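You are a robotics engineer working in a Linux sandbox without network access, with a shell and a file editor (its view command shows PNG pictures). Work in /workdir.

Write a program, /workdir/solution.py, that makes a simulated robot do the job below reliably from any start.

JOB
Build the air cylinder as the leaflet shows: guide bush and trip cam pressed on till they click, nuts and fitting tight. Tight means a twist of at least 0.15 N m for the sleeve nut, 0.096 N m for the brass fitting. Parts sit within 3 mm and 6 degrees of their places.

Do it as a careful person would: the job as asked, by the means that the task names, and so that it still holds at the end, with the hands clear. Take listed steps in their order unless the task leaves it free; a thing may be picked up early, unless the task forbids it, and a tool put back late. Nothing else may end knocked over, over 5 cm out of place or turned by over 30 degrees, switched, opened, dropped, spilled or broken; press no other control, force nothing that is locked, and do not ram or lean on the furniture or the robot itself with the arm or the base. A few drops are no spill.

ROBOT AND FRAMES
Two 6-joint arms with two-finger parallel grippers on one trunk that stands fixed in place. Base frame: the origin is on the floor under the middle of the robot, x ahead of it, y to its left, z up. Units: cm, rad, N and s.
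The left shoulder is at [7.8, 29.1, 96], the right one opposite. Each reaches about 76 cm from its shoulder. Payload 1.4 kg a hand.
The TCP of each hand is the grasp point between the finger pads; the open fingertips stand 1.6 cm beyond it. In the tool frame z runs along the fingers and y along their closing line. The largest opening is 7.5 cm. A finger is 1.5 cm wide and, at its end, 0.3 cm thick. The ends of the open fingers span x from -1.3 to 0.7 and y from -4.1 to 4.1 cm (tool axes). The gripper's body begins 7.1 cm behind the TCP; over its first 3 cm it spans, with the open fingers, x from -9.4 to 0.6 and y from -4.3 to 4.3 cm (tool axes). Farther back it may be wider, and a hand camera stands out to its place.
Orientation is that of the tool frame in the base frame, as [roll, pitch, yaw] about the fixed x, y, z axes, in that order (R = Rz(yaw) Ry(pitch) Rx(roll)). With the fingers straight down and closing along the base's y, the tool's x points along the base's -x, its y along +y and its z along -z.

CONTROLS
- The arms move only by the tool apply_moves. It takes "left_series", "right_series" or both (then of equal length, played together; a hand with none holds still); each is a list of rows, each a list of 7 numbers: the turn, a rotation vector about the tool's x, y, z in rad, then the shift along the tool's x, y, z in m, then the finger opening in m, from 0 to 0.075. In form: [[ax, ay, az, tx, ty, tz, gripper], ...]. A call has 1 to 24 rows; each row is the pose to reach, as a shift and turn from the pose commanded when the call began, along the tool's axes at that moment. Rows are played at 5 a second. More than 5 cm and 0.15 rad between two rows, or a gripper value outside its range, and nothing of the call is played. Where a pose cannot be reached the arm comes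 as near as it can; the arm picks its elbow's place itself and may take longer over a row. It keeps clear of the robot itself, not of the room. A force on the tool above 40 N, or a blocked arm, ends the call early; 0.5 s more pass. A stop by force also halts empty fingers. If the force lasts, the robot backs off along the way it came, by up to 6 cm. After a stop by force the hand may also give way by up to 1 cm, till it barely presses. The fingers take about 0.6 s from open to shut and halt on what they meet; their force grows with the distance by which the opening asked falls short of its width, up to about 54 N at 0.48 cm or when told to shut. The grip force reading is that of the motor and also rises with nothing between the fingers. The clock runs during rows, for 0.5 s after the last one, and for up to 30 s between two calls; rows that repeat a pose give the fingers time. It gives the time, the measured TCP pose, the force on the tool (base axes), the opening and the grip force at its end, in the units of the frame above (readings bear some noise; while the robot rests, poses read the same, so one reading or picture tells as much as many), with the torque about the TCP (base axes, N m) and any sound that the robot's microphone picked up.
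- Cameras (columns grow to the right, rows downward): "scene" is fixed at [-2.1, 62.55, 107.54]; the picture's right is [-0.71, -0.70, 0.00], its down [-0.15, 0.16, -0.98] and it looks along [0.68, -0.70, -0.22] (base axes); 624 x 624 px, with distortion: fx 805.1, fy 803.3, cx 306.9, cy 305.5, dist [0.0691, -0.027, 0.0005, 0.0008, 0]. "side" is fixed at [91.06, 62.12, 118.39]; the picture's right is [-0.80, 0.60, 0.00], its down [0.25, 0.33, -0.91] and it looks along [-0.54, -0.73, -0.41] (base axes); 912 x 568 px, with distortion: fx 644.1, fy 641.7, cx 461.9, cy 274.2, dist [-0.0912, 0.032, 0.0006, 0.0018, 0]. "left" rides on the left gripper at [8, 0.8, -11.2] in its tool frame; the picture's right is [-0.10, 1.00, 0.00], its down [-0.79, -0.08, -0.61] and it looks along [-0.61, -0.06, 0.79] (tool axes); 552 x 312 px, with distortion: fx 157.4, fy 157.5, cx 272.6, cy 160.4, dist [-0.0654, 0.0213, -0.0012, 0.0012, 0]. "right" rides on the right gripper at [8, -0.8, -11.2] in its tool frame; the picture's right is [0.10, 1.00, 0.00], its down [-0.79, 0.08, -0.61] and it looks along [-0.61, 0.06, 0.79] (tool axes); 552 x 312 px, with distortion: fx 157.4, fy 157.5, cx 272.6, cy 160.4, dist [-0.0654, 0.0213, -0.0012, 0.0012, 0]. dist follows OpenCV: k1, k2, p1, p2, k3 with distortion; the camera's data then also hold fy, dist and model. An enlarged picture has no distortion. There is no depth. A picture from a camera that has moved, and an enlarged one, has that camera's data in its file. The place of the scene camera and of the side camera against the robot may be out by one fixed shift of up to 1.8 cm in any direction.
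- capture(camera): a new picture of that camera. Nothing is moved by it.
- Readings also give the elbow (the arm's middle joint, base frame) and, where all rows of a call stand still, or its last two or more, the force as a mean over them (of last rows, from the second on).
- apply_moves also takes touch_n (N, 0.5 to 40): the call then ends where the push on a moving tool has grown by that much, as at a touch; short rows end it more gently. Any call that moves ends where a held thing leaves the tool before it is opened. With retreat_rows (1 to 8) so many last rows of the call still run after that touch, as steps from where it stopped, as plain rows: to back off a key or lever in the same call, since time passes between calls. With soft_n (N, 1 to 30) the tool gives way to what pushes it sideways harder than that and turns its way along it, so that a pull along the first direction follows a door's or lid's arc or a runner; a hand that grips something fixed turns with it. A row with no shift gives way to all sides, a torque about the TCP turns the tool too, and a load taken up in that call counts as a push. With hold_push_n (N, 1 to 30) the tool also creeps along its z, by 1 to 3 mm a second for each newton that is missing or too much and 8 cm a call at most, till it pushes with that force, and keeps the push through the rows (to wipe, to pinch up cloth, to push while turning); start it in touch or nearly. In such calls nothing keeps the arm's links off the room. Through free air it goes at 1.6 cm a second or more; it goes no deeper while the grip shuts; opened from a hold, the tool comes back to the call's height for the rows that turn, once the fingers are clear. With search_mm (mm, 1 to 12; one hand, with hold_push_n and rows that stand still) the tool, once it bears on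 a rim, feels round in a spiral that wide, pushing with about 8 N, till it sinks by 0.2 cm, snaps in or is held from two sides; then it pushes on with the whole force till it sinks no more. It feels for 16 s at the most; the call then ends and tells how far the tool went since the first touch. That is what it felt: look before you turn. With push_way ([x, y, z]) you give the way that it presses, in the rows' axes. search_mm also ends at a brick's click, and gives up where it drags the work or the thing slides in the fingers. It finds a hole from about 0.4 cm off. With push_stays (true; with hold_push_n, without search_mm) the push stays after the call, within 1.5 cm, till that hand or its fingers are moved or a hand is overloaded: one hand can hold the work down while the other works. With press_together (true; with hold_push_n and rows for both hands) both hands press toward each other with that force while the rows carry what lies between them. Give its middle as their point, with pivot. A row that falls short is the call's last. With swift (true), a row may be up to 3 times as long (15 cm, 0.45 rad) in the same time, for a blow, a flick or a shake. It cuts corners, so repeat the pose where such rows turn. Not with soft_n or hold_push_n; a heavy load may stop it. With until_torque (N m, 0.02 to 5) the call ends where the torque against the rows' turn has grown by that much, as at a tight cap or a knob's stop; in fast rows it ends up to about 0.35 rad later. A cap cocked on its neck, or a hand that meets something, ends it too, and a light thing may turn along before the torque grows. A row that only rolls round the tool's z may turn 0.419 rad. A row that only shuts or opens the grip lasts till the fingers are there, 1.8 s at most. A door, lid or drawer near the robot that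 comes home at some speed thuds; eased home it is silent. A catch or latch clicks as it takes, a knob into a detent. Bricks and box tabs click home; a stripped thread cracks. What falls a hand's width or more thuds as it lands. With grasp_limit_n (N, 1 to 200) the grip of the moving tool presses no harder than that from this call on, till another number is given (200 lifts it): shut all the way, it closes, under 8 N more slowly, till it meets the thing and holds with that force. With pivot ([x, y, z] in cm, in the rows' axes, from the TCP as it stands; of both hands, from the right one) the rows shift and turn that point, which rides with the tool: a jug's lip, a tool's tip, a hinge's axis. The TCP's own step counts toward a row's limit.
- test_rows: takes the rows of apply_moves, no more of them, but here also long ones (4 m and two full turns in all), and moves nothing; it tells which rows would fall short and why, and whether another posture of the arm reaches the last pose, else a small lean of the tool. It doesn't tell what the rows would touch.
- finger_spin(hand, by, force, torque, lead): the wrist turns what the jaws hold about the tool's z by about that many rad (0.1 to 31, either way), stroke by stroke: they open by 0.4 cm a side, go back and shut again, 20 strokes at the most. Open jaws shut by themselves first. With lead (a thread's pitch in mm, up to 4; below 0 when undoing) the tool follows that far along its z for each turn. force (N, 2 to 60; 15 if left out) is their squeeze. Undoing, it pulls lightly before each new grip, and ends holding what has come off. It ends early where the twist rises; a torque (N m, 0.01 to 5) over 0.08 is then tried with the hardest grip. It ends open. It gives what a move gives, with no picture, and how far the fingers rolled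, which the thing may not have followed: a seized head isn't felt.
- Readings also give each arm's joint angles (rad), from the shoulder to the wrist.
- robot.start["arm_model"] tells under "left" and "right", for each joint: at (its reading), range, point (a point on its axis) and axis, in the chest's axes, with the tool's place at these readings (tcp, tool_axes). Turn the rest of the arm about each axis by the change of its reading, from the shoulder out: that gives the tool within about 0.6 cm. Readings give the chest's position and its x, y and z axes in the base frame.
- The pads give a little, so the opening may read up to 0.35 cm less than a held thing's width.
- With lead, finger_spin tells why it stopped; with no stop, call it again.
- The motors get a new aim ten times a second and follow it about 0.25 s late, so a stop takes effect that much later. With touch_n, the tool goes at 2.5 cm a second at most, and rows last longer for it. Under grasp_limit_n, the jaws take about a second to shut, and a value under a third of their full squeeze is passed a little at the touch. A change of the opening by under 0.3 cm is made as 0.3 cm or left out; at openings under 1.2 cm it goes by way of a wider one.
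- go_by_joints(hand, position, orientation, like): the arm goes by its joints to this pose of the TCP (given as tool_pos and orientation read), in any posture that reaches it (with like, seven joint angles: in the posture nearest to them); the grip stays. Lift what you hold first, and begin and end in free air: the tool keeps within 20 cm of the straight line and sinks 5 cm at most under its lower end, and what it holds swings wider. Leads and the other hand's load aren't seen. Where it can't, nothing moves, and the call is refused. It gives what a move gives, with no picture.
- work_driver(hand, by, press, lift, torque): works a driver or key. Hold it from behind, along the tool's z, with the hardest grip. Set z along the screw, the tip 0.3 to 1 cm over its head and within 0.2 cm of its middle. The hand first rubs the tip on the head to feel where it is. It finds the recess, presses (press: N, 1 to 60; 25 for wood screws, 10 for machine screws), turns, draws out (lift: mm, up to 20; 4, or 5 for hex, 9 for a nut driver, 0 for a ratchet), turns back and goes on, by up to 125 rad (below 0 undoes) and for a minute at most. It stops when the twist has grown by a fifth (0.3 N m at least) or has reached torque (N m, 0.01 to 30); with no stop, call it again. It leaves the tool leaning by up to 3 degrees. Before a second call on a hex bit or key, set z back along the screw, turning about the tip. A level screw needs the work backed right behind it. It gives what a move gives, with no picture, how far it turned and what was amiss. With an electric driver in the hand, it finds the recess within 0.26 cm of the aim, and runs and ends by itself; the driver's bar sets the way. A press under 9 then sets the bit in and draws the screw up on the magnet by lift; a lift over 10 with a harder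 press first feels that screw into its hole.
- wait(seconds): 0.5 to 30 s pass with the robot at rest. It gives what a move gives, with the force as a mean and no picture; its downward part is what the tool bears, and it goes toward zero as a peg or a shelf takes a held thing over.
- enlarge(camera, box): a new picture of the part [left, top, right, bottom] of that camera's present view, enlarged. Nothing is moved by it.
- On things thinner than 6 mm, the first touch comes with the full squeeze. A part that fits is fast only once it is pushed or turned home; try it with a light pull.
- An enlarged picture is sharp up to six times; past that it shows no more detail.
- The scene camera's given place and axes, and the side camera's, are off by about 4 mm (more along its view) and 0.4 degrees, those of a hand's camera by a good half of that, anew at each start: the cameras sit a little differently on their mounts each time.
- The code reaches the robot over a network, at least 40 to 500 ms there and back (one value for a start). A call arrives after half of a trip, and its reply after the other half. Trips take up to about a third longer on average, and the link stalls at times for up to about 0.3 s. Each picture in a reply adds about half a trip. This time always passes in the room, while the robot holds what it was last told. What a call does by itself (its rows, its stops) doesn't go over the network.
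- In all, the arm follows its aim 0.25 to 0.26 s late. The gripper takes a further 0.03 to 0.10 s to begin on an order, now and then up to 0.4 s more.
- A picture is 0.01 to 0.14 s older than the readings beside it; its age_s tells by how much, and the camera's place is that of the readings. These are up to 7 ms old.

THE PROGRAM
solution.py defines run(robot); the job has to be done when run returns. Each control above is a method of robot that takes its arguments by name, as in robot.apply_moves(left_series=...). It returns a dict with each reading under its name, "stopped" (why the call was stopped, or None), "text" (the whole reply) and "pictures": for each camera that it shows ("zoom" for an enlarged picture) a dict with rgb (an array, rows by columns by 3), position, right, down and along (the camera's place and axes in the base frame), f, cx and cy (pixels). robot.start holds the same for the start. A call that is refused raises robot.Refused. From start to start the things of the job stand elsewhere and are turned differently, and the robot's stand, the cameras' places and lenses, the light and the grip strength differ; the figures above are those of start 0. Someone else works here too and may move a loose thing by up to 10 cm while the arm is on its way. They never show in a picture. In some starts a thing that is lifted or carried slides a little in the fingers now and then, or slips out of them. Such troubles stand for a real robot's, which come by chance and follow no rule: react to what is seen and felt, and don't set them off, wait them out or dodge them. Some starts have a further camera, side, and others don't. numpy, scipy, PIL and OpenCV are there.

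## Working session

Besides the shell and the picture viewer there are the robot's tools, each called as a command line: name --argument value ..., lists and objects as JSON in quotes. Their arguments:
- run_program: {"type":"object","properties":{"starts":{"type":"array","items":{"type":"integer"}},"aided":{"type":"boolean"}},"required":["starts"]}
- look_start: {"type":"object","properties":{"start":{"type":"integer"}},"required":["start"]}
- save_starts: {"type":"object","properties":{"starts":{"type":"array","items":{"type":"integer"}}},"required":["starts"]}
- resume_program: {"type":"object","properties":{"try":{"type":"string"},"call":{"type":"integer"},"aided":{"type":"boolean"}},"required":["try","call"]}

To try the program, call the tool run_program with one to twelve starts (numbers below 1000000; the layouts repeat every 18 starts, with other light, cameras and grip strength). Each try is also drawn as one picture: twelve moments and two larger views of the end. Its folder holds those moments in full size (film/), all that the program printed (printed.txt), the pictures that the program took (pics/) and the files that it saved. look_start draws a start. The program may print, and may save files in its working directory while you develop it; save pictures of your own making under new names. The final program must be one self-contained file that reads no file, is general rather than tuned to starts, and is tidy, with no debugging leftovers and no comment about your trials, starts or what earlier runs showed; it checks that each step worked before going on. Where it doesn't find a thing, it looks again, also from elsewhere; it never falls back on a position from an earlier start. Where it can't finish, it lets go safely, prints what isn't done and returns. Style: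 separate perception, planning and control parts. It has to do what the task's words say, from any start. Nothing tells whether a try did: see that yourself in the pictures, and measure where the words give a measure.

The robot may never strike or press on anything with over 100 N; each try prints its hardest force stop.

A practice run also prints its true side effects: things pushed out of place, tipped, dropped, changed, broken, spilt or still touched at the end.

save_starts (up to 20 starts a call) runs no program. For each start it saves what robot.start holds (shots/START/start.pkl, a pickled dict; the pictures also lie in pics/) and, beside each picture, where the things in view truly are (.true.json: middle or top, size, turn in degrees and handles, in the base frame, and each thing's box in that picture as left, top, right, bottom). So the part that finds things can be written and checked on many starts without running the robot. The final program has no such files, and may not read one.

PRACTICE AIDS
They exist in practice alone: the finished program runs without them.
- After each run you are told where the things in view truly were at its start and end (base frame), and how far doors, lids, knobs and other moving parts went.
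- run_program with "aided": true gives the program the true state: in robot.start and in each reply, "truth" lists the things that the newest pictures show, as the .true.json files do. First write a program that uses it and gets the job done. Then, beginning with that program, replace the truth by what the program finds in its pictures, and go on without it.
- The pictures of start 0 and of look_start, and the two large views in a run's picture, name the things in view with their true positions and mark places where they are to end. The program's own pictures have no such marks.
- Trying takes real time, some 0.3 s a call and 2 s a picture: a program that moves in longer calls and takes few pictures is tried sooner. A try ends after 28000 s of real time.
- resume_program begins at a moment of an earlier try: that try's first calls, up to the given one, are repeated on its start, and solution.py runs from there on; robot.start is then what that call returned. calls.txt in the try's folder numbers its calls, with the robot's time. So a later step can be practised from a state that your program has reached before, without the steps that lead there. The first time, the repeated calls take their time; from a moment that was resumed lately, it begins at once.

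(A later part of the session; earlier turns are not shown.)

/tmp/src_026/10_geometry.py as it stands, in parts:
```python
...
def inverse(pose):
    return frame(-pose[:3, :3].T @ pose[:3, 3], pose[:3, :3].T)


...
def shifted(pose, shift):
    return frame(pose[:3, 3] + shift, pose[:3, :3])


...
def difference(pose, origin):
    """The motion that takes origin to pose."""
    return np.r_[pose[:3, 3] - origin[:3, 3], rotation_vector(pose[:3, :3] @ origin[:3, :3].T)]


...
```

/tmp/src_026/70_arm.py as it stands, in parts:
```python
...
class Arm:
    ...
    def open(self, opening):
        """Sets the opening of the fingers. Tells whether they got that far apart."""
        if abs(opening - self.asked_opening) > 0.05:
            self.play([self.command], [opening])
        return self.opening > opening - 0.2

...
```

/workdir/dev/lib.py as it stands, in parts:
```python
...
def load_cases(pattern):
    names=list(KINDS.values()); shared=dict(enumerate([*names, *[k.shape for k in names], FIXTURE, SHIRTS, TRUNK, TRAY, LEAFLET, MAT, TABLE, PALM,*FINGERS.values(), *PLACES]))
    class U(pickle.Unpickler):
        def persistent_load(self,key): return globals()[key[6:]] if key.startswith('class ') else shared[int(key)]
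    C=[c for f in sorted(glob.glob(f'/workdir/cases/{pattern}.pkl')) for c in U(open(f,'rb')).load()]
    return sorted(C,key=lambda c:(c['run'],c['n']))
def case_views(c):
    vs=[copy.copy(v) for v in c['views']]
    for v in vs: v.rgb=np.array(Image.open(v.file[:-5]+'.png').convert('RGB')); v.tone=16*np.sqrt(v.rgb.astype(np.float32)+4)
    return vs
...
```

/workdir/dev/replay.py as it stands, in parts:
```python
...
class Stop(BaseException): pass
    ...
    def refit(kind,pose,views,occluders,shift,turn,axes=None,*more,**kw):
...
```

```bash
cd /workdir && cat src/70_arm.py src/37_finding.py
```

```text
# =============================================================================================
# Control: the arms
# =============================================================================================

class Setback(Exception):
    """A step did not go as planned."""


class Arm:
    """Moves one arm, and knows from its readings where it is.

    read_pose is the tool's pose in the base frame as last read, and angles are those of its links. held
    is the Part in its fingers, held_pose that part's pose in the tool frame, and good_grip tells whether
    it may be put in like that. stop tells why the last move ended early, and shunned lists the poses of
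    the tool in which something has failed.
    """

    ROWS_PER_CALL, BACKLASH, STIFFNESS = 22, 0.0018, np.array([255, 255, 185, 14, 14, 14])

    def __init__(self, rig, side, kit_origin):
        start = rig.robot.start
        self.rig, self.side = rig, side
        self.chain = Chain(start["arm_model"][side], np.array(start["chest position"], float))
        self.kinematics, self.angles = Kinematics(self.chain, kit_origin), np.zeros(6)
        self.take_readings()
        self.command, self.asked_opening, self.trim = self.read_pose, self.opening, np.zeros(6)
        self.mount = self.given_mount = inverse(self.read_pose) @ camera_pose(start["pictures"][side])
        self.body = ArmBody(self.kinematics, np.copysign(0.8, self.chain.base[1]))
        self.held, self.held_pose, self.good_grip = None, np.eye(4), True
        self.stop, self.shunned = "", []

    def reading(self, name):
        return self.rig.readings[f"{self.side}_{name}"]

    def follow(self, pose):
        """Notes that the motors have gone to a pose of the tool. The first link trails its motor by some backlash."""
        angles = self.chain.angles(pose)
        angles[0] += np.clip(self.angles[0] - angles[0], -self.BACKLASH, self.BACKLASH)
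        self.read_pose, self.angles = pose, angles

    def take_readings(self):
        axes = Rotation.from_euler("xyz", self.reading("orientation")).as_matrix()
        self.follow(frame(self.reading("tool_pos"), axes))

    @property
    def pose(self):
        return self.kinematics.pose(self.angles)

    @property
    def opening(self):
        return self.reading("grip_width")

    @property
    def load(self):
        return placed(self.held_pose, self.held.kind.clouds) if self.held else []

    def bodies(self):
        return self.body.hand_bodies(self.pose, self.opening) + self.body.limb_bodies(self.angles)

    def play(self, commands, openings=None, **options):
        """Plays commanded poses of the base frame. Tells whether all were played."""
        openings = [self.asked_opening] * len(commands) if openings is None else openings
        for first in range(0, len(commands), self.ROWS_PER_CALL):
            batch, start = list(zip(commands, openings))[first:first + self.ROWS_PER_CALL], self.command
            steps = [(inverse(start) @ command, opening) for command, opening in batch]
            rows = [[*rotation_vector(step[:3, :3]), *step[:3, 3] / 100, min(opening, FULL_OPENING) / 100]
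                    for step, opening in steps]
            reply = self.rig.call("apply_moves", **{f"{self.side}_series": np.array(rows).tolist()}, **options)
            for self.command, self.asked_opening in batch:
                self.follow(self.command)
            self.take_readings()
            self.stop = reply["stopped"] or next((key for key in reply if "out of reach" in key), "")
            if "row's line" in self.stop:
                self.command = min(line_of_poses(start, self.command, 0.02, 0.1),
                                   key=lambda pose: norm(pose[:3, 3] - self.reading("tool_pos")))
            elif self.stop:
                self.command, self.trim = self.read_pose, np.zeros(6)
            self.check_load()
            if self.stop:
                return False
        return True

    def check_load(self):
        part = self.held
        if part and "left the tool" in self.stop:
            self.rig.call("wait", seconds=1.5)
        if part and self.opening < 0.2:
            self.held, part.losses = None, part.losses + 1
            raise Setback(f"the {part.kind.name} slipped out of the fingers")

    def command_for(self, pose):
        angles = self.kinematics.angles(pose)
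        if self.chain.leeway(angles) < -0.05:
            raise Setback(f"the {self.side} arm cannot reach there")
        return self.chain.pose(angles + self.trim)

    def sweep(self, corners):
        """Goes through the corners of a way in joint space, easing in and out of each leg."""
        commands = []
        for a, b in zip(corners, corners[1:]):
            poses = [self.chain.pose(angles) for angles in np.linspace(a, b, 9)]
            steps = np.array([difference(p, q) for p, q in zip(poses, poses[1:])])
            rows = 8 * max(np.linalg.norm(steps[:, :3], axis=1).max() / 4.0,
                           np.linalg.norm(steps[:, 3:], axis=1).max() / 0.135, np.abs(b - a).max() / 8 / 0.2)
            speeds = np.minimum(1, 0.45 * np.minimum(np.arange(1, rows + 3), np.arange(1, rows + 3)[::-1]))
            shares = np.cumsum(speeds) / speeds.sum() if rows > 0.4 else [1.0]
            commands += [self.chain.pose(a + (b - a) * share) for share in shares]
        return self.play(commands)

    def travel(self, goal_angles, obstacles):
        """Takes the arm through free air to a posture."""
        def clearance(angles):
            clouds = self.body.clouds(angles, self.opening, self.load)
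            return min(obstacles.clearance(clouds, 5.0, -1.0), self.chain.outreach(angles) - 1)

        corners = PathFinder(clearance, self.chain.low + 0.06, self.chain.high - 0.06, self.angles, goal_angles).path()
        if corners is None:
            raise Setback(f"no free way for the {self.side} arm")
        self.trim = np.zeros(6)
        if not self.sweep([self.chain.angles(self.command), *corners[1:]]):
            raise Setback(f"the {self.side} arm was stopped on its way")
        lag = difference(self.read_pose, self.command)
        note("travel", self.side, len(corners), "q", self.angles, "lag", lag)
        if norm(lag[:3]) > 0.3 or norm(lag[3:]) > 0.015:
            self.command = self.read_pose

    def commands_through(self, goals, step, turn_step):
        """Commands that take the tool in straight lines through poses of the kit frame."""
        corners = [self.command, *map(self.command_for, goals)]
        return [pose for a, b in zip(corners, corners[1:]) for pose in line_of_poses(a, b, step, turn_step)]

    def glide(self, *goals, step=1.0, turn_step=0.1, **options):
        return self.play(self.commands_through(goals, step, turn_step), **options)

    def settle(self, goal, tolerance, point=(0, 0, 0)):
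        """Trims the command till a point of the tool frame is within tolerance (along x, y and z) of
        where it is with the tool at the goal. Each try comes from above, so that the joints' friction
        acts as it will on the way down."""
        for gain in (0.9, 0.65, 0.5, 0.4, 0.4):
            miss = transform(goal, point) - transform(self.pose, point)
            note("settle", self.side, miss)
            if norm(miss / tolerance) < 1:
                break
            self.trim += self.kinematics.angles(shifted(goal, gain * miss)) - self.kinematics.angles(goal)
            if not self.glide(*(shifted(goal, Z_AXIS * rise) for rise in (0.5, 0.5, 0.25, 0))):
                break

    def bear_down(self, point, forces):
        """Pushes straight down at a point that the hand touches, with one force after the other, until
        a click is heard. Each soft joint is sent as far beyond its angle as its load will bend it back."""
        rest, clicks = self.chain.angles(self.command), self.rig.clicks
        points, axes, _ = self.kinematics.links(self.angles)
        bends, borne = -np.cross(axes, point - points)[:, 2] / 100 / self.STIFFNESS, 0
        for force in forces:
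            ramp = [*np.arange(borne, force, 2.0), force, force, force]
            played, borne = self.play([self.chain.pose(rest + bends * push) for push in ramp]), force
            note("bear", force, "F", self.reading("wrist_force"), "T", self.reading("torque"), "at", self.pose[:3, 3], self.rig.clicks, trace_truth(BUSH, frame(point), self), trace_truth(CAM, frame(point), self))
            if not played or self.rig.clicks > clicks:
                break
        self.play(line_of_poses(self.command, self.chain.pose(rest), 0.7, 0.04))

    def open(self, opening):
        """Sets the opening of the fingers. Tells whether they got that far apart."""
        if abs(opening - self.asked_opening) > 0.05:
            self.play([self.command], [opening])
        return self.opening > opening - 0.2

    def shut(self, squeeze, width, way=(), opening=0.0, **options):
        """Grips, after going a way of commands at an opening. Tells whether the fingers met about a width."""
        self.play([*way, (way or [self.command])[-1]], [opening] * len(way) + [0], grasp_limit_n=squeeze, **options)
        if self.opening > width + 0.15:
            self.play([self.command] * 3, [0] * 3)
        note("grip", "width %.2f of %.2f" % (self.opening, width), "force", self.reading("gripper_force"))
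        return -0.5 < self.opening - width < 0.7


class Rig:
    """The robot with its two arms and its latest readings. clicks counts the parts that have been
    heard to click home, less those that popped out again."""

    def __init__(self, robot, kit_origin):
        self.robot, self.readings, self.clicks = robot, dict(robot.start), 0
        self.arms = [Arm(self, side, kit_origin) for side in ("left", "right")]

    def call(self, control, **arguments):
        try:
            reply = getattr(self.robot, control)(**arguments)
        except self.robot.Refused as refusal:
            raise Setback(f"{control} was refused: {refusal}") from refusal
        self.readings.update(reply)
        heard = str(reply.get("heard"))
        self.clicks += ("snap" in heard or "click" in heard) - ("pop" in heard)
        trace_call(self, control, arguments, reply)
        return reply

    def other(self, arm):
        return self.arms[1 - self.arms.index(arm)]

    def holder(self):
        return next((arm for arm in self.arms if arm.held), None)


def mat_colour(views):
    """The logarithm of the mat's colour in views of one camera, or None where they show little of it."""
    xs, ys = np.meshgrid(np.arange(*MAT_X) + 0.5, np.arange(*MAT_Y) + 0.5)
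    points, colours = np.c_[xs.ravel(), ys.ravel(), np.zeros(xs.size)], []
    for view in views:
        pixels = view.project(points)
        colours.append(sample(view.rgb, pixels[None])[0][view.shows(pixels)].astype(float))
    colours = np.log(np.vstack(colours) + 6)
    colours = colours[(colours[:, 1] - colours[:, 0] > 0.15) & (colours[:, 1] - colours[:, 2] > -0.02)]
    return np.median(colours, 0) if len(colours) > 20 else None


def tint_of(colours, reference):
    """Redness, blueness and brightness of colours against a reference."""
    red, green, blue = np.moveaxis(np.log(colours.astype(np.float32) + 6) - reference.astype(np.float32), -1, 0)
    return np.stack([red - green, blue - green, green], -1)


class ColourVolume:
    """For a grid of places over the table: how well the views agree that they have a part's colour."""

    STEP = 0.45

    def __init__(self, views, low, high, solids):
        self.low, self.shape = np.array(low, float), np.ceil(np.subtract(high, low) / self.STEP).astype(int)
        points = self.low + np.indices(self.shape).reshape(3, -1).T * self.STEP
        self.open = points[:, 2] > floor_under(points) + 0.1
        self.points, self.groups = points, []
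        self.fill(solids)
        references = {camera: mat_colour([view for view in views if view.camera == camera])
                      for camera in {view.camera for view in views}}
        for eye in {tuple(view.eye) for view in views if references[view.camera] is not None}:
            group = sorted((view for view in views if tuple(view.eye) == eye), key=lambda view: view.focal[0])
            colours, seen = np.zeros((len(points), 3), np.uint8), np.zeros(len(points), bool)
            for view in group:
                pixels = view.project(points)
                shown = np.flatnonzero(view.shows(pixels))
                column, row = (pixels[shown] + 0.5).astype(int).T
                smooth = cv2.blur(view.rgb, (3, 3)) if view.focal[0] > 300 else view.rgb
                colours[shown], seen[shown] = smooth[row, column], True
            self.groups.append((group[0], tint_of(colours, references[group[0].camera]), seen))

    def fill(self, bodies, margin=0.15):
        """Rules out the places within bodies."""
        for shape, pose in bodies:
            for hull in shape.hulls:
                corners = transform(pose, hull.corners)
                first = np.clip((corners.min(0) - margin - self.low) // self.STEP, 0, self.shape).astype(int)
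                last = np.clip((corners.max(0) + margin - self.low) // self.STEP + 1, 0, self.shape).astype(int)
                near = np.arange(len(self.open)).reshape(self.shape)[tuple(map(slice, first, last))].ravel()
                self.open[near[hull.distance(transform(inverse(pose), self.points[near])) < margin]] = False

    def agreement(self, kind, bodies):
        """For each place the share of the views that see a part's colour there, squared; and as much
        for those places alone whose colour the bodies behind them cannot account for."""
        matches = np.array([seen & ((tints >= kind.tint[:, 0]) & (tints <= kind.tint[:, 1])).all(1)
                            for _, tints, seen in self.groups])
        likely = np.flatnonzero(self.open & (matches.sum(0) >= max(2, len(matches) // 3)))
        agreement, witnesses = np.zeros((2, len(self.points)), np.float32)
        clear = np.array([seen[likely] for _, _, seen in self.groups])
        for shown, (view, _, _) in zip(clear, self.groups):
            shown[shown] = ~hidden_by([*view.blockers, *bodies], self.points[likely[shown]], view.eye)
        agreement[likely] = ((matches[:, likely] & clear).sum(0) / (clear.sum(0) + 0.6)) ** 2
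        for match, (view, _, _) in zip(matches, self.groups):
            which = np.flatnonzero(match & (agreement > 0.25))
            behind = view.eye + (self.points[which] - view.eye) * view.eye[2] / (view.eye[2] - self.points[which, 2:])
            witnesses[which] += not kind.grey or (
                ~hidden_by([*view.blockers, *bodies], behind, view.eye, -0.3) & (TABLE.distance(behind - Z_AXIS) < 0))
        return agreement.reshape(self.shape), agreement * (witnesses >= 2)

    def look_up(self, values, points):
        cells = ((points - self.low) / self.STEP + 0.5).astype(np.int32)
        inside = ((cells >= 0) & (cells < self.shape)).all(-1)
        indices = cells @ np.array(values.strides, np.int32) // values.itemsize
        return np.where(inside, values.take(indices, mode="clip"), 0)


def floor_under(points):
    """Height of the table, the mat or the base plate under points."""
    x, y = points[..., 0], points[..., 1]
    on_mat = (x > MAT_X[0]) & (x < MAT_X[1]) & (np.abs(y) < MAT_Y[1])
    return np.where((np.abs(x) < PLATE[0]) & (np.abs(y) < PLATE[1]), PLATE[2], np.where(on_mat, 0, TABLE_Z))


def height_over_floor(kind, pose):
    points = placed(pose, kind.clouds)[0][0][:3].T
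    return float((points[:, 2] - floor_under(points)).min())


def on_floor(kind, pose):
    return shifted(pose, -Z_AXIS * height_over_floor(kind, pose))


class PartFinder:
    """Finds loose parts: by their colour where they may be, and by their edges how they lie.

    It looks for them on the table, or else perched anywhere on the cylinder.
    """

    LEAST_MERIT, SURE_MERIT = 0.6, 0.85
    OVER_TABLE, ROUND_CYLINDER = ((-25.5, -33, -0.55), (32, 38, 13)), ((-6, -10, 1.65), (6, 6, 21))

    def __init__(self, views, bodies, perched=False):
        self.views, self.bodies, self.perched, self.random = views, list(bodies), perched, np.random.default_rng(0)
        self.volume = ColourVolume(views, *(self.ROUND_CYLINDER if perched else self.OVER_TABLE), bodies)

    def find(self, kind, count):
        """The poses of up to so many parts of a kind. Later searches take them as known."""
        (agreement, seeds), found, poses = self.volume.agreement(kind, self.bodies), [], []
        seeds = agreement.ravel() if self.perched else seeds
        proposals = self.propose(kind, agreement, seeds) if seeds.any() else []
        proposals = [pose for pose, score in proposals if score > 0.4 * proposals[0][1]]
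        while proposals and len(found) < count + 16 and sum(merit > self.SURE_MERIT for _, merit in found) < count:
            near = [norm(transform(pose, kind.heart) - transform(proposals[0], kind.heart)) < 2.0 for pose in proposals]
            found.append(self.confirm(kind, agreement, list(itertools.compress(proposals, near))))
            proposals = [pose for pose, done in zip(proposals, near) if not done]
        note("find", kind.name, self.perched, trace_found(self, found))
        for pose, merit in sorted(found, key=lambda entry: -entry[1]):
            apart = all(norm(pose[:3, 3] - other[:3, 3]) > 1.5 for other in poses)
            if merit > self.LEAST_MERIT and len(poses) < count and apart:
                poses.append(pose)
                self.bodies.append((kind.shape, pose))
                self.volume.fill(self.bodies[-1:], 0.35)
        return poses

    def hover(self, kind, pose):
        """How far a pose is above where the part would lie."""
        return 0.0 if self.perched else height_over_floor(kind, pose)

    def sinking(self, kind, pose):
        """How deep a part that is to lie on the table would be sunk into the fixture's blocks."""
        return 0.0 if self.perched else -BLOCKS.distance(placed(pose, kind.clouds)[0][0][:3].T).min()

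    def filling(self, kind, agreement, places, axes):
        """How much more of its colour there is within a part than round it, for many poses."""
        inner, outer = (self.volume.look_up(agreement, places[:, None] + probes @ axes.transpose(0, 2, 1)).mean(1)
                        for probes in (kind.core, kind.shell))
        return inner - outer

    def propose(self, kind, agreement, seeds):
        """Poses on the table in which a part would fill a patch of its colour, with their scores."""
        random, feet = self.random, kind.corners[::1 + len(kind.corners) // 40]

        def rate(places, axes):
            if not self.perched:
                lowest = places[:, None] + feet @ axes.transpose(0, 2, 1)
                places = places + Z_AXIS * (floor_under(lowest) - lowest[..., 2]).max(1)[:, None]
            return places, self.filling(kind, agreement, places, axes)

        weights, count, tries = seeds.astype(float) ** 2, int(4000 * kind.radius), 12
        tilts = np.where(random.random(count) < 0.6, random.choice(kind.rests, count),
                         np.arccos(random.uniform(-1, 1, count)))
        angles = np.c_[random.uniform(0, 7, count), tilts, random.uniform(0, 7, count)]
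        axes = Rotation.from_euler("ZYZ", angles).as_matrix()
        places, scores = rate(self.volume.points[random.choice(len(weights), count, p=weights / weights.sum())]
                              - np.einsum("nij,nj->ni", axes, random.choice(kind.core, count)), axes)
        best = distinct(kind, places, axes, scores, 150)
        places, axes, scores = places[best], axes[best], scores[best]
        for spread in (0.5, 0.5, 0.35, 0.25, 0.15) if best else ():
            turns = random.normal(size=(len(places) * tries, 3)) * spread * 0.6 / kind.radius * (kind.radius > 3)
            new_axes = Rotation.from_rotvec(turns).as_matrix() @ axes.repeat(tries, 0)
            new_places, new_scores = rate(places.repeat(tries, 0) + random.normal(size=turns.shape) * spread, new_axes)
            pick = new_scores.reshape(-1, tries).argmax(1) + np.arange(len(places)) * tries
            better = new_scores[pick] > scores
            for old, new in ((places, new_places), (axes, new_axes), (scores, new_scores)):
                old[better] = new[pick][better]
        return [(frame(places[i], axes[i]), scores[i]) for i in distinct(kind, places, axes, scores, 120)]

    def confirm(self, kind, agreement, poses):
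        """The best pose that a fit from about these poses leads to, and its merit."""
        def merit(fit):
            filling = self.filling(kind, agreement, fit.pose[None, :3, 3], fit.pose[None, :3, :3])[0]
            return (fit.share / kind.clarity * min(1, fit.expected / 60) * np.clip(filling / 0.3, 0, 1) ** 0.5
                    * np.interp(abs(self.hover(kind, fit.pose)), (0.1, 0.6), (1, 0.6))
                    * np.interp(self.sinking(kind, fit.pose), (0.25, 0.6), (1, 0.4)))

        def rough(start):
            heart = frame(kind.heart)
            start = fit_part(kind.bulk, start @ heart, views[:5], (0.7, 0.45, 0.25), loose, pixel_spacing=6)
            if kind.heart.any():
                return fit_part(kind.shape, start.pose @ inverse(heart), views[:5], (1.0, 0.5, 0.25), loose,
                                pixel_spacing=8)
            return start

        def polish(starts):
            return max((fit_part(kind.shape, fit.pose, views, (0.3, 0.2, 0.12, 0.07), loose)
                        for fit in sorted(map(rough, starts), key=merit)[-2:]), key=merit)

        centre, loose = transform(poses[0], kind.heart), stiffness(0.6, 0.35)
        views = views_for(kind, self.views, frame(centre, poses[0][:3, :3]), self.bodies)
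        resting = [rotation(Z_AXIS * azimuth) @ rotation(Y_AXIS * rest) for rest in kind.rests
                   for azimuth in (kind.SPINS[::3] if 0 < rest < np.pi else [0] if kind.round else kind.SPINS[:6])]
        best = polish(poses[:5] + [frame(centre - axes @ kind.heart, axes) for axes in resting])
        for attempt in range(4):
            if merit(best) < 0.35 or (attempt > 0 and merit(best) > self.SURE_MERIT):
                break
            flips = [best.pose @ frame(2 * kind.heart + Z_AXIS * shift, rotation(X_AXIS * np.pi))
                     for shift in (-1, -0.5, 0, 0.5, 1)]
            nudges = [moved(best.pose, self.random.normal(size=6) * np.repeat([0.4, 0.7 / kind.radius], 3))
                      for _ in range(6)]
            nudges.append(shifted(best.pose, -Z_AXIS * self.hover(kind, best.pose)))
            best = max(best, polish(nudges if attempt else flips), key=merit)
        return best.pose, merit(best)


def distinct(kind, places, axes, scores, most):
    """Indices of the best poses, leaving out those much like a better one."""
    chosen, scores, hearts = [], scores.copy(), places + axes @ kind.heart
    while len(chosen) < most and scores.max(initial=0) > 0:
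        best = int(np.argmax(scores))
        chosen.append(best)
        near = np.linalg.norm(hearts - hearts[best], axis=1) < 1.5
        likeness = axes[:, :, 2] @ axes[best, :, 2]
        scores[near] *= 0.93
        scores[near & ((np.abs(likeness) if kind.reversible else likeness) > 0.87)] = 0
    return chosen
```

```bash
cd /workdir && cat /tmp/h98.py | head -60; ls cases | grep 026; cat dev/lib.py | head -80; grep -n "SETBACK" runs/026_start98/log.txt | cut -c1-200; grep -n "SETBACK" runs/026_start9[0-79]/log.txt | cut -c1-200
```

```text
exec(open('/workdir/dev/lib.py').read())
C=[c for c in load_cases('026_start98_13') if c['who']=='held']
ims=[]
for c in C:
    if np.max(c['shift'])<0.5: continue
    vs=case_views(c); hand=[v for v in vs if v.camera==c['side']]
    T=inverse(c['tool'])
    fit,m=refit(c['kind'],c['pose'],hand,c['occluders'],c['shift'],c['turn'],c['axes'])
    fit2,m2=refit(c['kind'],fit.pose,vs,c['occluders'],(0.25,0.1,0.25),(0.03,0.1,0.03),c['axes'],0.02)
    print(c['n'],'was %.2f'%c['merit'],difference(T@c['fit'],T@c['pose']),'| hand %.2f'%m,difference(T@fit.pose,T@c['pose']),'| all %.2f'%m2,difference(T@fit2.pose,T@c['pose']),'in tool',(T@fit2.pose)[:3,3])
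    for v in views_of(vs,fit2.pose[:3,3],2,c['occluders']): ims.append(label(crop(v,fit2.pose[:3,3],3,300,[(c['kind'].shape,fit2.pose)]),c['n']))
sheet(ims,4)
026_start98_12.pkl
026_start98_13.pkl
026_start98_14.pkl
026_start98_15.pkl
import sys, glob, pickle, json, time, os
from PIL import Image
for _f in sorted(glob.glob('/workdir/src/*.py')): exec(compile(open(_f).read(),_f,'exec'))
np.set_printoptions(precision=3,suppress=True,linewidth=200)
def dots(view,X,im=None,scale=1,col=(255,0,255),r=10):
    if im is None: im=cv2.resize(view.rgb,None,fx=scale,fy=scale,interpolation=cv2.INTER_CUBIC)
    for u in (view.project(X)+0.5)*scale-0.5:
        if abs(u).max()<5e3: cv2.circle(im,(int(round(u[0]*16)),int(round(u[1]*16))),r,col,-1,cv2.LINE_AA,4)
    return im
def show(view,bodies,scale=1,im=None,col=(255,0,255),px=5,occ=()):
    for b in bodies:
        X,_=visible_edges(view,*b,[o for o in list(bodies)+list(occ) if o is not b],np.clip(px/scale/view.scale_at(b[1][:3,3]),0.04,0.8)); im=dots(view,X,im,scale,col)
    return im
def sheet(ims,cols,path='/tmp/a.png',width=None):
    h=max(i.shape[0] for i in ims); w=max(i.shape[1] for i in ims); rows=-(-len(ims)//cols); W=np.zeros((rows*h,cols*w,3),np.uint8)
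    for k,i in enumerate(ims): W[k//cols*h:k//cols*h+i.shape[0],k%cols*w:k%cols*w+i.shape[1]]=i
    if width: W=cv2.resize(W,None,fx=width/W.shape[1],fy=width/W.shape[1],interpolation=cv2.INTER_AREA)
    Image.fromarray(W).save(path)
def label(im,t): cv2.putText(im,str(t),(5,18),0,0.6,(255,255,0),2); return im
def shot(s):
    st=pickle.load(open(f'/workdir/shots/{s}/start.pkl','rb')); T={}
    for c in st['pictures']:
        for t in json.load(open(f'/workdir/shots/{s}/pics/000_{c}.true.json'))['things']: T[(t['name'],tuple(t['centre']))]=t
    tr=list(T.values()); o=np.mean([t['centre'] for t in tr if 'washer' in t['name']],0)+[12.5,0,-1.1]
    return st,tr,o
KINDS={'buffer ring':RING,'cylinder barrel':BARREL,'rodded piston':PISTON,'return spring':SPRING,'front cap':CAP,'guide bush':BUSH,'nylon washer':WASHER,'sleeve nut':NUT,'trip cam':CAM,'brass fitting':FITTING}
def rpose(r,h): return frame(r[h+'_tool_pos'],Rotation.from_euler('xyz',r[h+'_orientation']).as_matrix())
def crop(V,X,rad,out=200,bodies=()):
    u=V.project(X); s=max(8,rad*V.scale_at(X)); k=out/(2*s)
    im=cv2.warpAffine(V.rgb,np.array([[k,0,out/2-k*u[0]],[0,k,out/2-k*u[1]]]),(out,out),flags=cv2.INTER_CUBIC)
    for b in bodies:
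        P,_=visible_edges(V,*b,[],rad/25)
        for q in (V.project(P)-u)*k+out/2:
            if abs(q).max()<2e3: cv2.circle(im,(int(q[0]*16),int(q[1]*16)),8,(255,0,255),-1,cv2.LINE_AA,4)
    return im
def note(*a): print(*a)
def trace_fit(*a): pass
def dict_view(d):
    bl=[]
    for hs,p in d['blockers']:
        s=Shape()
        for h in hs: s.add_hull(h)
        bl.append((s,p))
    return View(d['camera'],d,d['pose'],bl)
def survey(s):
    d=pickle.load(open(glob.glob(f'/workdir/runs/0[01]?_start{s}/survey.pkl')[-1] if s not in(19,31) else f'/workdir/runs/009_start{s}/survey.pkl','rb'))
    return d,[dict_view(v) for v in d['views']]
def trace_way(c,w): c.log=w
def trace_found(f,found):
    f.log=[(round(float(m),2),p[:3,3].round(1).tolist(),p[:3,2].round(1).tolist()) for p,m in found]; return f.log
def run_pictures(run):
    """call number -> (name, lazy picture)"""
    d=f'/workdir/runs/{run}'; fs=sorted((f for f in glob.glob(d+'/pics/*.json') if not os.path.basename(f).startswith('000')),key=lambda f:int(os.path.basename(f).split('_')[0]))
    ns=[int(l.split()[0]) for l in open(d+'/calls.txt') if l.split()[-1] in('capture','enlarge')]
    assert abs(len(fs)-len(ns))<2,(len(fs),len(ns)); return dict(zip(ns,fs))
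def load_picture(f):
    p=json.load(open(f)); p['rgb']=np.array(Image.open(f[:-5]+'.png').convert('RGB')); return p
def load_job(path,robot=None):
    names={'buffer ring': RING, 'cylinder barrel': BARREL, 'rodded piston': PISTON, 'return spring': SPRING, 'front cap': CAP,'guide bush': BUSH, 'nylon washer': WASHER, 'sleeve nut': NUT, 'trip cam': CAM, 'brass fitting': FITTING}
    shared=dict(enumerate([*names.values(), *[k.shape for k in names.values()], FIXTURE, SHIRTS, TRUNK, TRAY, LEAFLET, MAT, TABLE, PALM,*FINGERS.values(), *PLACES]))
    class U(pickle.Unpickler):
        def persistent_load(self,key): return robot if key=='robot' else globals()[key[6:]] if key.startswith('class ') else shared[int(key)]
    out=U(open(path,'rb')).load()
    for a in out[0].rig.arms:
        k=a.kinematics
        if len(k.errors)==36:
            k.errors=np.r_[k.errors,0]; k.covariance=np.pad(k.covariance,(0,1)); k._apply_errors()
            if k.sightings: s=k.sightings[-1]; k.learn(s[0],s[1],np.linalg.inv(s[2])-k.SLACK)
    out[0].inspector.last_views=[]
    return out
def load_cases(pattern):
    names=list(KINDS.values()); shared=dict(enumerate([*names, *[k.shape for k in names], FIXTURE, SHIRTS, TRUNK, TRAY, LEAFLET, MAT, TABLE, PALM,*FINGERS.values(), *PLACES]))
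    class U(pickle.Unpickler):
        def persistent_load(self,key): return globals()[key[6:]] if key.startswith('class ') else shared[int(key)]
    C=[c for f in sorted(glob.glob(f'/workdir/cases/{pattern}.pkl')) for c in U(open(f,'rb')).load()]
    return sorted(C,key=lambda c:(c['run'],c['n']))
def case_views(c):
    vs=[copy.copy(v) for v in c['views']]
    for v in vs: v.rgb=np.array(Image.open(v.file[:-5]+'.png').convert('RGB')); v.tone=16*np.sqrt(v.rgb.astype(np.float32)+4)
    return vs
185:1523  412 #251 SETBACK the piston slipped out of the fingers 
221:1877  467 #303 SETBACK no way is found to bring the piston to its place 
277:2369  635 #383 SETBACK the piston slipped out of the fingers 
406:3051  875 #544 SETBACK the front cap is not where it should be 
771:4896 1798 #1040 SETBACK the sleeve nut does not go in 
783:4947 1818 #1054 SETBACK the sleeve nut is not where it should be 
851:5187 1955 #1154 SETBACK the sleeve nut is not where it should be 
1014:6285 2401 #1379 SETBACK the sleeve nut has not gone down 
1028:6338 2426 #1398 SETBACK the sleeve nut has not gone down 
1043:6399 2454 #1421 SETBACK the sleeve nut has not gone down 
1058:6449 2481 #1441 SETBACK the sleeve nut has not gone down 
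1072:6502 2506 #1460 SETBACK the sleeve nut has not gone down 
1087:6554 2532 #1480 SETBACK the sleeve nut has not gone down 
1102:6607 2559 #1500 SETBACK the sleeve nut has not gone down 
1118:6662 2587 #1521 SETBACK the sleeve nut has not gone down 
runs/026_start90/log.txt:774:4715 1786 #1079 SETBACK the sleeve nut slipped out of the fingers 
runs/026_start90/log.txt:1105:6697 2556 #1554 SETBACK the brass fitting is not where it should be 
runs/026_start91/log.txt:200:1338  420 #272 SETBACK the front cap slipped out of the fingers 
runs/026_start91/log.txt:533:3915 1440 #784 SETBACK the sleeve nut is not where it should be 
runs/026_start92/log.txt:387:2381  886 #583 SETBACK the sleeve nut has moved in the fingers 
runs/026_start92/log.txt:508:3259 1232 #747 SETBACK the sleeve nut is not where it should be 
runs/026_start93/log.txt:602:4413 1568 #880 SETBACK the sleeve nut is not where it should be 
runs/026_start93/log.txt:634:4575 1667 #945 SETBACK the sleeve nut is not where it should be 
runs/026_start94/log.txt:124:1103  272 #157 SETBACK no way is found to bring the piston to its place 
runs/026_start95/log.txt:804:6338 2442 #1184 SETBACK the brass fitting slipped out of the fingers 
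runs/026_start97/log.txt:102: 863  224 #140 SETBACK the barrel slipped out of the fingers 
runs/026_start99/log.txt:95: 856  208 #129 SETBACK the buffer ring has moved in the fingers 
runs/026_start99/log.txt:97: 891  208 #129 SETBACK no free way for the right arm 
runs/026_start99/log.txt:100: 968  230 #131 SETBACK the buffer ring slipped out of the fingers 
runs/026_start99/log.txt:137:1135  281 #184 SETBACK no buffer ring is to be seen 
runs/026_start99/log.txt:173:1304  350 #236 SETBACK no buffer ring is to be seen 
runs/026_start99/log.txt:209:1488  430 #288 SETBACK no buffer ring is to be seen 
```

```bash
cd /workdir && grep -n "^STEP\|STEP" runs/026_start98/log.txt | cut -c1-100 | tail -8; tail -60 runs/026_start98/log.txt | cut -c1-230
```

```text
525:3503 1134 #713 STEP 8 put in a washer
549:3590 1194 #747 STEP 9 put in a washer
575:3683 1259 #782 STEP 10 put in a washer
600:3776 1317 #815 STEP 11 screw on a sleeve nut
661:4040 1500 #894 STEP 12 screw on a sleeve nut
725:4630 1720 #983 STEP 13 screw on a sleeve nut
932:5628 2171 #1284 STEP 14 screw on a sleeve nut
984:5987 2305 #1345 STEP 15 tighten a sleeve nut
6453 2486 #1442 travel right 2 q [ 0.288  0.516  1.247  1.134 -0.255 -0.742] lag [-0.079  0.016  0.008 -0.005 -0.001  0.02 ]
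6458 2486 #1445 hand right doubt 0.17 share 0.64 found 983 [-0.005  0.002  0.002  0.     0.     0.   ]
6461 2486 #1446 lying sleeve nut merit 0.67 [-0.025 -0.029  0.041  0.002 -0.006 -0.001] 
6465 2492 #1448 settle right [-0.019 -0.04  -0.127]
6470 2495 #1449 grip width 2.06 of 2.20 force 56.8
6476 2496 #1450    reply: stopped in row 2 (right hand): the torque grew by the amount asked; the commanded pose is now the measured one {}
6476 2496 #1450 turn 0.06 total 0.1 height 0.25 limit 0.33 True off [0.15  0.107 0.037] F [-4.3, -0.9, 0.0] T [0.13, -0.2, -0.34] 
6483 2500 #1451 grip width 2.06 of 2.20 force 56.6
6489 2501 #1452    reply: stopped in row 3 (right hand): the torque grew by the amount asked; the commanded pose is now the measured one {}
6489 2501 #1452 turn 0.14 total 0.2 height 0.25 limit 0.33 True off [0.153 0.196 0.003] F [-1.6, -0.1, -0.5] T [-0.07, 0.02, -0.34] 
6497 2506 #1459 hand right doubt 0.17 share 0.65 found 1013 [ 0.01  -0.002 -0.004 -0.001  0.001 -0.   ]
6502 2506 #1460 lying sleeve nut merit 0.68 [-0.106 -0.174 -0.008  0.031 -0.007 -0.   ] 
6502 2506 #1460 SETBACK the sleeve nut has not gone down 
6503 2506 #1460 STROKE [r t20 l20 r4 c0.0 at [-2.2 -2.2 15.3]] 1.05 -1.57
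6505 2511 #1461 travel right 2 q [ 0.285  0.514  1.25   1.135 -0.265 -0.75 ] lag [-0.128 -0.071 -0.026  0.001  0.003  0.024]
6508 2511 #1464 hand right doubt 0.17 share 0.65 found 1001 [ 0.011  0.01  -0.022 -0.     0.     0.001]
6511 2511 #1465 lying sleeve nut merit 0.67 [-0.002 -0.003  0.001  0.002 -0.001 -0.   ] 
6515 2517 #1467 settle right [-0.088 -0.11  -0.132]
6517 2519 #1468 settle right [-0.044 -0.068 -0.032]
6522 2522 #1469 grip width 2.06 of 2.20 force 56.9
6526 2523 #1470    reply: stopped in row 2 (right hand): the torque grew by the amount asked; the commanded pose is now the measured one {}
6526 2523 #1470 turn 0.06 total 0.1 height 0.24 limit 0.33 True off [0.124 0.188 0.043] F [-5.0, -0.7, -1.0] T [0.22, -0.38, -0.35] 
6534 2526 #1471 grip width 2.06 of 2.20 force 57.0
6540 2528 #1472    reply: stopped in row 3 (right hand): the torque grew by the amount asked; the commanded pose is now the measured one {}
6540 2528 #1472 turn 0.15 total 0.2 height 0.24 limit 0.33 True off [ 0.088  0.034 -0.046] F [-0.8, 0.5, 0.9] T [-0.11, 0.04, -0.22] 
6551 2532 #1479 hand right doubt 0.17 share 0.65 found 1015 [-0.017  0.047  0.019  0.001 -0.     0.001]
6554 2532 #1480 lying sleeve nut merit 0.72 [-0.087 -0.149 -0.028  0.012  0.007 -0.   ] 
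6554 2532 #1480 SETBACK the sleeve nut has not gone down 
6554 2532 #1480 STROKE [r t20 l20 r4 c0.0 at [-2.2 -2.2 15.3]] 1.05 -1.57
6556 2537 #1481 travel right 2 q [ 0.287  0.51   1.257  1.124 -0.259 -0.739] lag [-0.11   0.121  0.018  0.    -0.004  0.019]
6559 2537 #1484 hand right doubt 0.17 share 0.64 found 971 [ 0.015 -0.06  -0.003  0.    -0.    -0.001]
6562 2537 #1485 lying sleeve nut merit 0.68 [-0.021 -0.02   0.012  0.02  -0.018 -0.001] 
6566 2543 #1487 settle right [-0.075 -0.004 -0.14 ]
6567 2545 #1488 settle right [0.003 0.047 0.01 ]
6573 2548 #1489 grip width 2.06 of 2.20 force 57.2
6577 2549 #1490    reply: stopped in row 3 (right hand): the torque grew by the amount asked; the commanded pose is now the measured one {}
6577 2549 #1490 turn 0.08 total 0.1 height 0.22 limit 0.33 True off [ 0.278 -0.149 -0.168] F [-2.6, 0.1, 0.5] T [0.05, -0.14, -0.28] 
6585 2552 #1491 grip width 2.06 of 2.20 force 57.4
6593 2554 #1492    reply: stopped in row 3 (right hand): the torque grew by the amount asked; the commanded pose is now the measured one {}
6593 2554 #1492 turn 0.14 total 0.2 height 0.22 limit 0.33 True off [ 0.119  0.151 -0.012] F [-0.9, -0.3, 1.0] T [-0.03, 0.07, -0.23] 
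6603 2559 #1499 hand right doubt 0.17 share 0.64 found 994 [-0.031  0.078  0.014 -0.001  0.001  0.002]
6607 2559 #1500 lying sleeve nut merit 0.71 [-0.101 -0.163  0.003  0.032 -0.01  -0.   ] 
6607 2559 #1500 SETBACK the sleeve nut has not gone down 
6607 2559 #1500 STROKE [r t20 l20 r4 c0.0 at [-2.2 -2.2 15.3]] 1.05 -1.57
6610 2563 #1501 travel right 2 q [ 0.285  0.515  1.246  1.129 -0.261 -0.742] lag [ 0.051 -0.014  0.097  0.001 -0.004  0.018]
6612 2563 #1504 hand right doubt 0.17 share 0.64 found 984 [ 0.011 -0.002 -0.002  0.002 -0.001  0.001]
6616 2563 #1505 lying sleeve nut merit 0.69 [-0.002 -0.007 -0.016 -0.001 -0.001 -0.001] 
6619 2570 #1507 settle right [ 0.017 -0.148 -0.021]
6621 2571 #1508 settle right [ 0.171  0.047 -0.011]
6622 2573 #1509 settle right [ 0.053  0.015 -0.011]
6627 2576 #1510 grip width 2.06 of 2.20 force 57.3
6632 2577 #1511    reply: stopped in row 3 (right hand): the torque grew by the amount asked; the commanded pose is now the measured one {}
6632 2577 #1511 turn 0.09 total 0.1 height 0.20 limit 0.33 True off [ 0.114  0.149 -0.082] F [-3.4, 0.0, 0.5] T [0.02, -0.09, -0.35] 
6641 2580 #1512 grip width 2.10 of 2.20 force 57.2
6648 2582 #1513    reply: stopped in row 3 (right hand): the torque grew by the amount asked; the commanded pose is now the measured one {}
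6648 2582 #1513 turn 0.19 total 0.3 height 0.20 limit 0.33 True off [ 0.074  0.253 -0.055] F [0.4, 0.3, 0.7] T [0.04, 0.05, -0.26] 
6657 2587 #1520 hand right doubt 0.17 share 0.64 found 984 [-0.003 -0.048 -0.    -0.001 -0.    -0.002]
6662 2587 #1521 lying sleeve nut merit 0.72 [-0.099 -0.156  0.01   0.031 -0.011 -0.   ] 
6662 2587 #1521 SETBACK the sleeve nut has not gone down 
6663 2587 #1521 STROKE [r t20 l20 r4 c0.0 at [-2.2 -2.2 15.3]] 1.05 -1.57
```

```bash
cd /workdir && ls cases | wc -l && ls cases | sed 's/_[0-9]*\.pkl//' | sort | uniq -c | head -40; export OMP_NUM_THREADS=1 OPENBLAS_NUM_THREADS=1; cat > /tmp/h98b.py <<'E'
exec(open('/workdir/dev/lib.py').read())
C=[c for c in load_cases('026_start98_1*') if c['who']=='held']
for c in C:
    if np.max(c['shift'])<0.5: continue
    t=time.time()
    vs=case_views(c); T=inverse(c['tool'])
    out=[]
    for d in (0.7,1.2):
        fit,m=refit(c['kind'],shifted(c['pose'],c['tool'][:3,2]*d),vs,c['occluders'],(0.3,0.1,0.3),(0.03,0.15,0.03),c['axes'])
        out.append('| %.1f: %.2f %s'%(d,m,difference(T@fit.pose,T@c['pose'])))
    print(c['n'],'was %.2f'%c['merit'],difference(T@c['fit'],T@c['pose']),*out,'%.1fs'%(time.time()-t))
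E
timeout 500 python3 /tmp/h98b.py
```

```text
199
      6 023_start0
     20 023_start1
      7 023_start11
      7 023_start12
      6 023_start13
      8 023_start2
     20 023_start4
     20 023_start7
      1 024_start38
      1 024_start49
      1 024_start50
      1 024_start62
     15 025_start56
     14 025_start57
     10 025_start60
     10 025_start64
     10 025_start68
     10 025_start69
     10 025_start71
     10 025_start80
      4 026_start98
      1 fresh_023_start0.pkl
      1 fresh_023_start11.pkl
      1 fresh_023_start12.pkl
      1 fresh_023_start2.pkl
      1 sight023_start1.pk
      1 sight023_start11.pk
      1 sight023_start12.pk
      1 sight023_start2.pk
1043 was 0.90 [-0.037  0.064  0.461  0.033  0.238 -0.052] | 0.7: 0.89 [-0.031  0.026  0.354  0.007  0.151 -0.013] | 1.2: 1.03 [-0.074  0.041  0.49   0.01   0.22  -0.023] 0.7s
1119 was 0.73 [-0.565 -0.177 -0.441 -0.007 -0.133  0.007] | 0.7: 0.79 [-0.317  0.052  1.335  0.018 -0.051 -0.028] | 1.2: 0.83 [-0.431  0.013  1.358 -0.003 -0.128  0.004] 1.4s
1124 was 0.61 [ 0.067 -0.007  0.094 -0.005  0.037  0.012] | 0.7: 0.99 [-0.787  0.017  1.443 -0.004 -0.133  0.006] | 1.2: 0.99 [-0.787  0.017  1.444 -0.004 -0.133  0.006] 1.6s
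1142 was 0.59 [-0.171 -0.118  0.335 -0.016 -0.225  0.048] | 0.7: 0.79 [-0.739  0.028  1.27   0.011 -0.128 -0.019] | 1.2: 0.79 [-0.739  0.028  1.27   0.012 -0.128 -0.02 ] 1.8s
```

```bash
cd /workdir && sed -n 78,102p runs/026_start99/log.txt | cut -c1-260; sed -n 800,852p runs/026_start98/log.txt | cut -c1-220
```

```text
 738  183 #114 held buffer ring merit 0.72 n 203 [-0.905  0.14  -0.491  0.041 -0.177  0.039] 
 738  183 #114 centre [-0.338  0.269 -0.003]
 738  183 #114 settle right [ 0.338 -0.269  0.003]
 749  189 #115 settle right [ 0.085  0.081 -0.431]
 757  191 #116 settle right [ 0.098  0.099 -0.431]
 763  192 #117 settle right [ 0.166  0.157 -0.251]
 769  194 #118 settle right [ 0.148  0.166 -0.235]
 782  195 #121 hand right doubt 0.17 share 0.63 found 448 [-0.405  0.39   0.606  0.014 -0.005  0.012]
 794  195 #123 held buffer ring merit 0.39 n 198 [-0.012  0.046 -0.176 -0.01  -0.008 -0.016] 
 799  195 #123 held buffer ring merit 0.53 n 88 [-0.416 -0.617 -1.219  0.248  0.377  0.423] 
 799  195 #123 centre [-0.501  0.513  0.646]
 799  195 #123 settle right [ 0.501 -0.513 -0.646]
 813  200 #124    reply: stopped in row 2 (right hand): the force on the tool passed its limit at 51 N (the readings are from after the stop); the commanded pose is now the measured one {}
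 817  200 #126 hand right doubt 0.16 share 0.60 found 434 [ 0.087 -0.158 -0.585 -0.002  0.01  -0.   ]
 826  200 #128 held buffer ring merit 0.33 n 192 [-0.206  0.064 -0.077  0.005 -0.012  0.006] 
 834  200 #128 held buffer ring merit 0.35 n 184 [-0.195  0.052 -0.136 -0.043 -0.078 -0.076] 
 834  200 #128 insert 0 miss [-0.573  0.605  1.028] tilt 0.14 F [-3.4, 2.1, 9.6]
 856  208 #129 SETBACK the buffer ring has moved in the fingers 
 857  208 #129 FROM HAND buffer ring spills [r t11 l-58 r2 c0.0 at [  5.  -22.5   2. ]]
 891  208 #129 SETBACK no free way for the right arm 
 893  208 #129 FROM HAND buffer ring spills [r t11 l-58 r2 c0.0 at [  5.  -22.5   2. ]]
 965  228 #130    reply: stopped in row 9 (right hand): the held thing left the tool; the commanded pose is now the measured one {}
 968  230 #131 SETBACK the buffer ring slipped out of the fingers 
 973  236 #133 travel right 2 q [-0.191 -0.396  1.098  1.199  0.013  0.003] lag [ 0.151  0.043  0.006 -0.001  0.001 -0.002]
 976  240 #134 travel left 2 q [-0.405  0.307  1.536  1.171  0.015 -0.151] lag [ 0.071  0.137  0.433 -0.002 -0.005 -0.003]
4998 1865 #1094 travel right 2 q [ 0.218  0.284  1.581  0.944 -0.219 -0.519] lag [ 0.224  0.072  0.062 -0.005 -0.    -0.004]
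5000 1865 #1096 hand right doubt 0.17 share 0.69 found 683 [-0.038  0.133 -0.051  0.001 -0.     0.003]
5003 1869 #1097 travel right 2 q [-0.19  -0.4    1.097  1.199  0.011 -0.004] lag [ 0.01   0.091  0.133 -0.008 -0.003  0.003]
5009 1869 #1102 check sleeve nut merit 0.93 n 418 [-14.544 -24.955   1.034]
5009 1869 #1102 check trip cam merit 1.36 n 446 [  4.7   -23.499   1.246]
5009 1869 #1102 check brass fitting merit 0.95 n 495 [-17.212  -3.434   0.816]
5015 1869 #1102 find sleeve nut False [(1.01, [-14.6, -15.6, 1.0], [0.7, 0.7, 0.2])]
5015 1869 #1102 misfit sleeve nut 72.25 
5015 1869 #1102 PLAN sleeve nut 0.2 [r t17 l60 r4 c0.1 at [-14.6 -15.6   1. ]] [r t59 l60 r4 c0.2 at [-2.2  2.2 15.7]]
5021 1883 #1104 travel right 2 q [ 0.195  0.64   1.803  0.96   0.156 -0.553] lag [ 0.169  0.139 -0.032 -0.005 -0.006 -0.005]
5022 1883 #1106 hand right doubt 0.14 share 0.83 found 159 [ 0.053 -0.1    0.009  0.    -0.001 -0.002]
5024 1883 #1107 raised 0.83 against 0.92 -0.11591553688049316 -0.016835808753967285
5024 1883 #1107 lying sleeve nut merit 0.92 [ 0.005  0.008  0.129  0.062 -0.061 -0.003] 
5027 1889 #1109 settle right [-0.221  0.093 -0.131]
5028 1890 #1110 settle right [-0.112  0.073 -0.041]
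5028 1892 #1111 settle right [ 0.077  0.043 -0.11 ]
5029 1893 #1112 settle right [-0.033  0.053  0.019]
5031 1894 #1113 grip width 2.06 of 2.20 force 57.4
5038 1901 #1115 travel right 4 q [0.699 0.57  1.387 1.041 1.025 1.397] lag [ 0.227  0.044 -0.019 -0.003  0.006  0.007]
5040 1901 #1118 hand right doubt 0.19 share 0.57 found 521 [-0.062 -0.142  0.033  0.    -0.     0.001]
5042 1901 #1119 held sleeve nut merit 0.61 n 209 [ 0.399  0.012 -0.076  0.008  0.066 -0.016] 
5042 1901 #1119 held sleeve nut merit 0.73 n 216 [-0.565 -0.177 -0.441 -0.007 -0.133  0.007] 
5049 1905 #1123 hand right doubt 0.17 share 0.57 found 577 [-0.018  0.04  -0.034 -0.     0.     0.   ]
5052 1905 #1124 held sleeve nut merit 0.63 n 287 [ 0.063 -0.004  0.095 -0.003  0.03   0.006] 
5053 1905 #1124 held sleeve nut merit 0.61 n 286 [ 0.067 -0.007  0.094 -0.005  0.037  0.012] 
5060 1910 #1125 settle right [-0.151 -0.028  0.075]
5062 1911 #1126 settle right [-0.051 -0.091  0.045]
5063 1913 #1127 settle right [ 0.022 -0.047 -0.075]
5067 1914 #1128 peck [0. 0.] sunk -0.13 off [ 0.111 -0.27 ] F [-3.1, 2.3, 5.8] 
5072 1917 #1129 peck [0.22 0.  ] sunk -0.17 off [ 0.157 -0.216] F [-2.4, 1.9, 6.0] 
5078 1919 #1130 peck [0.11  0.191] sunk -0.13 off [ 0.071 -0.379] F [-2.8, 1.5, 6.4] 
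5085 1922 #1131 peck [-0.11   0.191] sunk -0.13 off [ 0.155 -0.416] F [-0.9, 1.1, 5.1] 
5091 1925 #1132 peck [-0.22  0.  ] sunk -0.12 off [ 0.212 -0.267] F [-2.8, 3.1, 6.3] 
5097 1928 #1133 peck [-0.11  -0.191] sunk -0.12 off [ 0.171 -0.205] F [-2.1, 1.3, 6.6] 
5104 1930 #1134 peck [ 0.11  -0.191] sunk -0.15 off [ 0.162 -0.213] F [-4.6, 2.2, 7.3] 
5115 1933 #1135 peck [0.44 0.  ] sunk -0.18 off [ 0.164 -0.238] F [-3.3, -0.3, 5.2] 
5126 1936 #1136 peck [0.356 0.259] sunk -0.20 off [ 0.084 -0.407] F [-0.6, 1.4, 4.9] 
5135 1938 #1137 peck [0.136 0.418] sunk -0.15 off [ 0.174 -0.398] F [-2.8, 1.3, 5.8] 
5142 1941 #1138 peck [-0.136  0.418] sunk 0.60 off [ 0.069 -0.121] F [-1.5, -1.8, 2.5] 
5148 1941 #1141 hand right doubt 0.16 share 0.63 found 707 [-0.005 -0.006  0.049  0.001 -0.     0.001]
5153 1941 #1142 held sleeve nut merit 0.63 n 332 [-0.077 -0.013 -0.139 -0.002 -0.027  0.004] 
5154 1941 #1142 held sleeve nut merit 0.59 n 331 [-0.171 -0.118  0.335 -0.016 -0.225  0.048] 
5154 1941 #1142 insert 0 miss [-0.07  0.35  0.08] tilt 0.02 F [-1.5, -1.8, 2.5]
5165 1945 #1143    reply: None {'heard': 'thud'}
5170 1947 #1147 hand right doubt 0.18 share 0.56 found 522 [-0.051  0.052 -0.081 -0.001 -0.001  0.001]
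5174 1947 #1148 rival 0.30 against 0.52 misfit 0.27 against 1.61
5174 1947 #1148 lying sleeve nut merit 0.52 [ 0.455 -0.163 -0.366  0.056 -0.003  0.   ] 
5180 1955 #1150 travel right 3 q [0.48  0.377 1.26  0.976 0.251 0.417] lag [ 0.361 -0.077 -0.075 -0.003  0.002 -0.005]
5183 1955 #1153 hand right doubt 0.20 share 0.55 found 314 [-0.135  0.064 -0.106 -0.    -0.003  0.001]
5187 1955 #1154 rival 0.21 against 0.30 misfit 0.25 against 1.90
5187 1955 #1154 lying sleeve nut merit 0.21 [-0.041  0.064  0.047 -0.002  0.013  0.   ] 
5187 1955 #1154 SETBACK the sleeve nut is not where it should be 
5191 1963 #1155 travel right 2 q [-0.209 -0.413  1.115  1.191 -0.011 -0.002] lag [-0.19  -0.059 -0.027  0.    -0.007 -0.   ]
```

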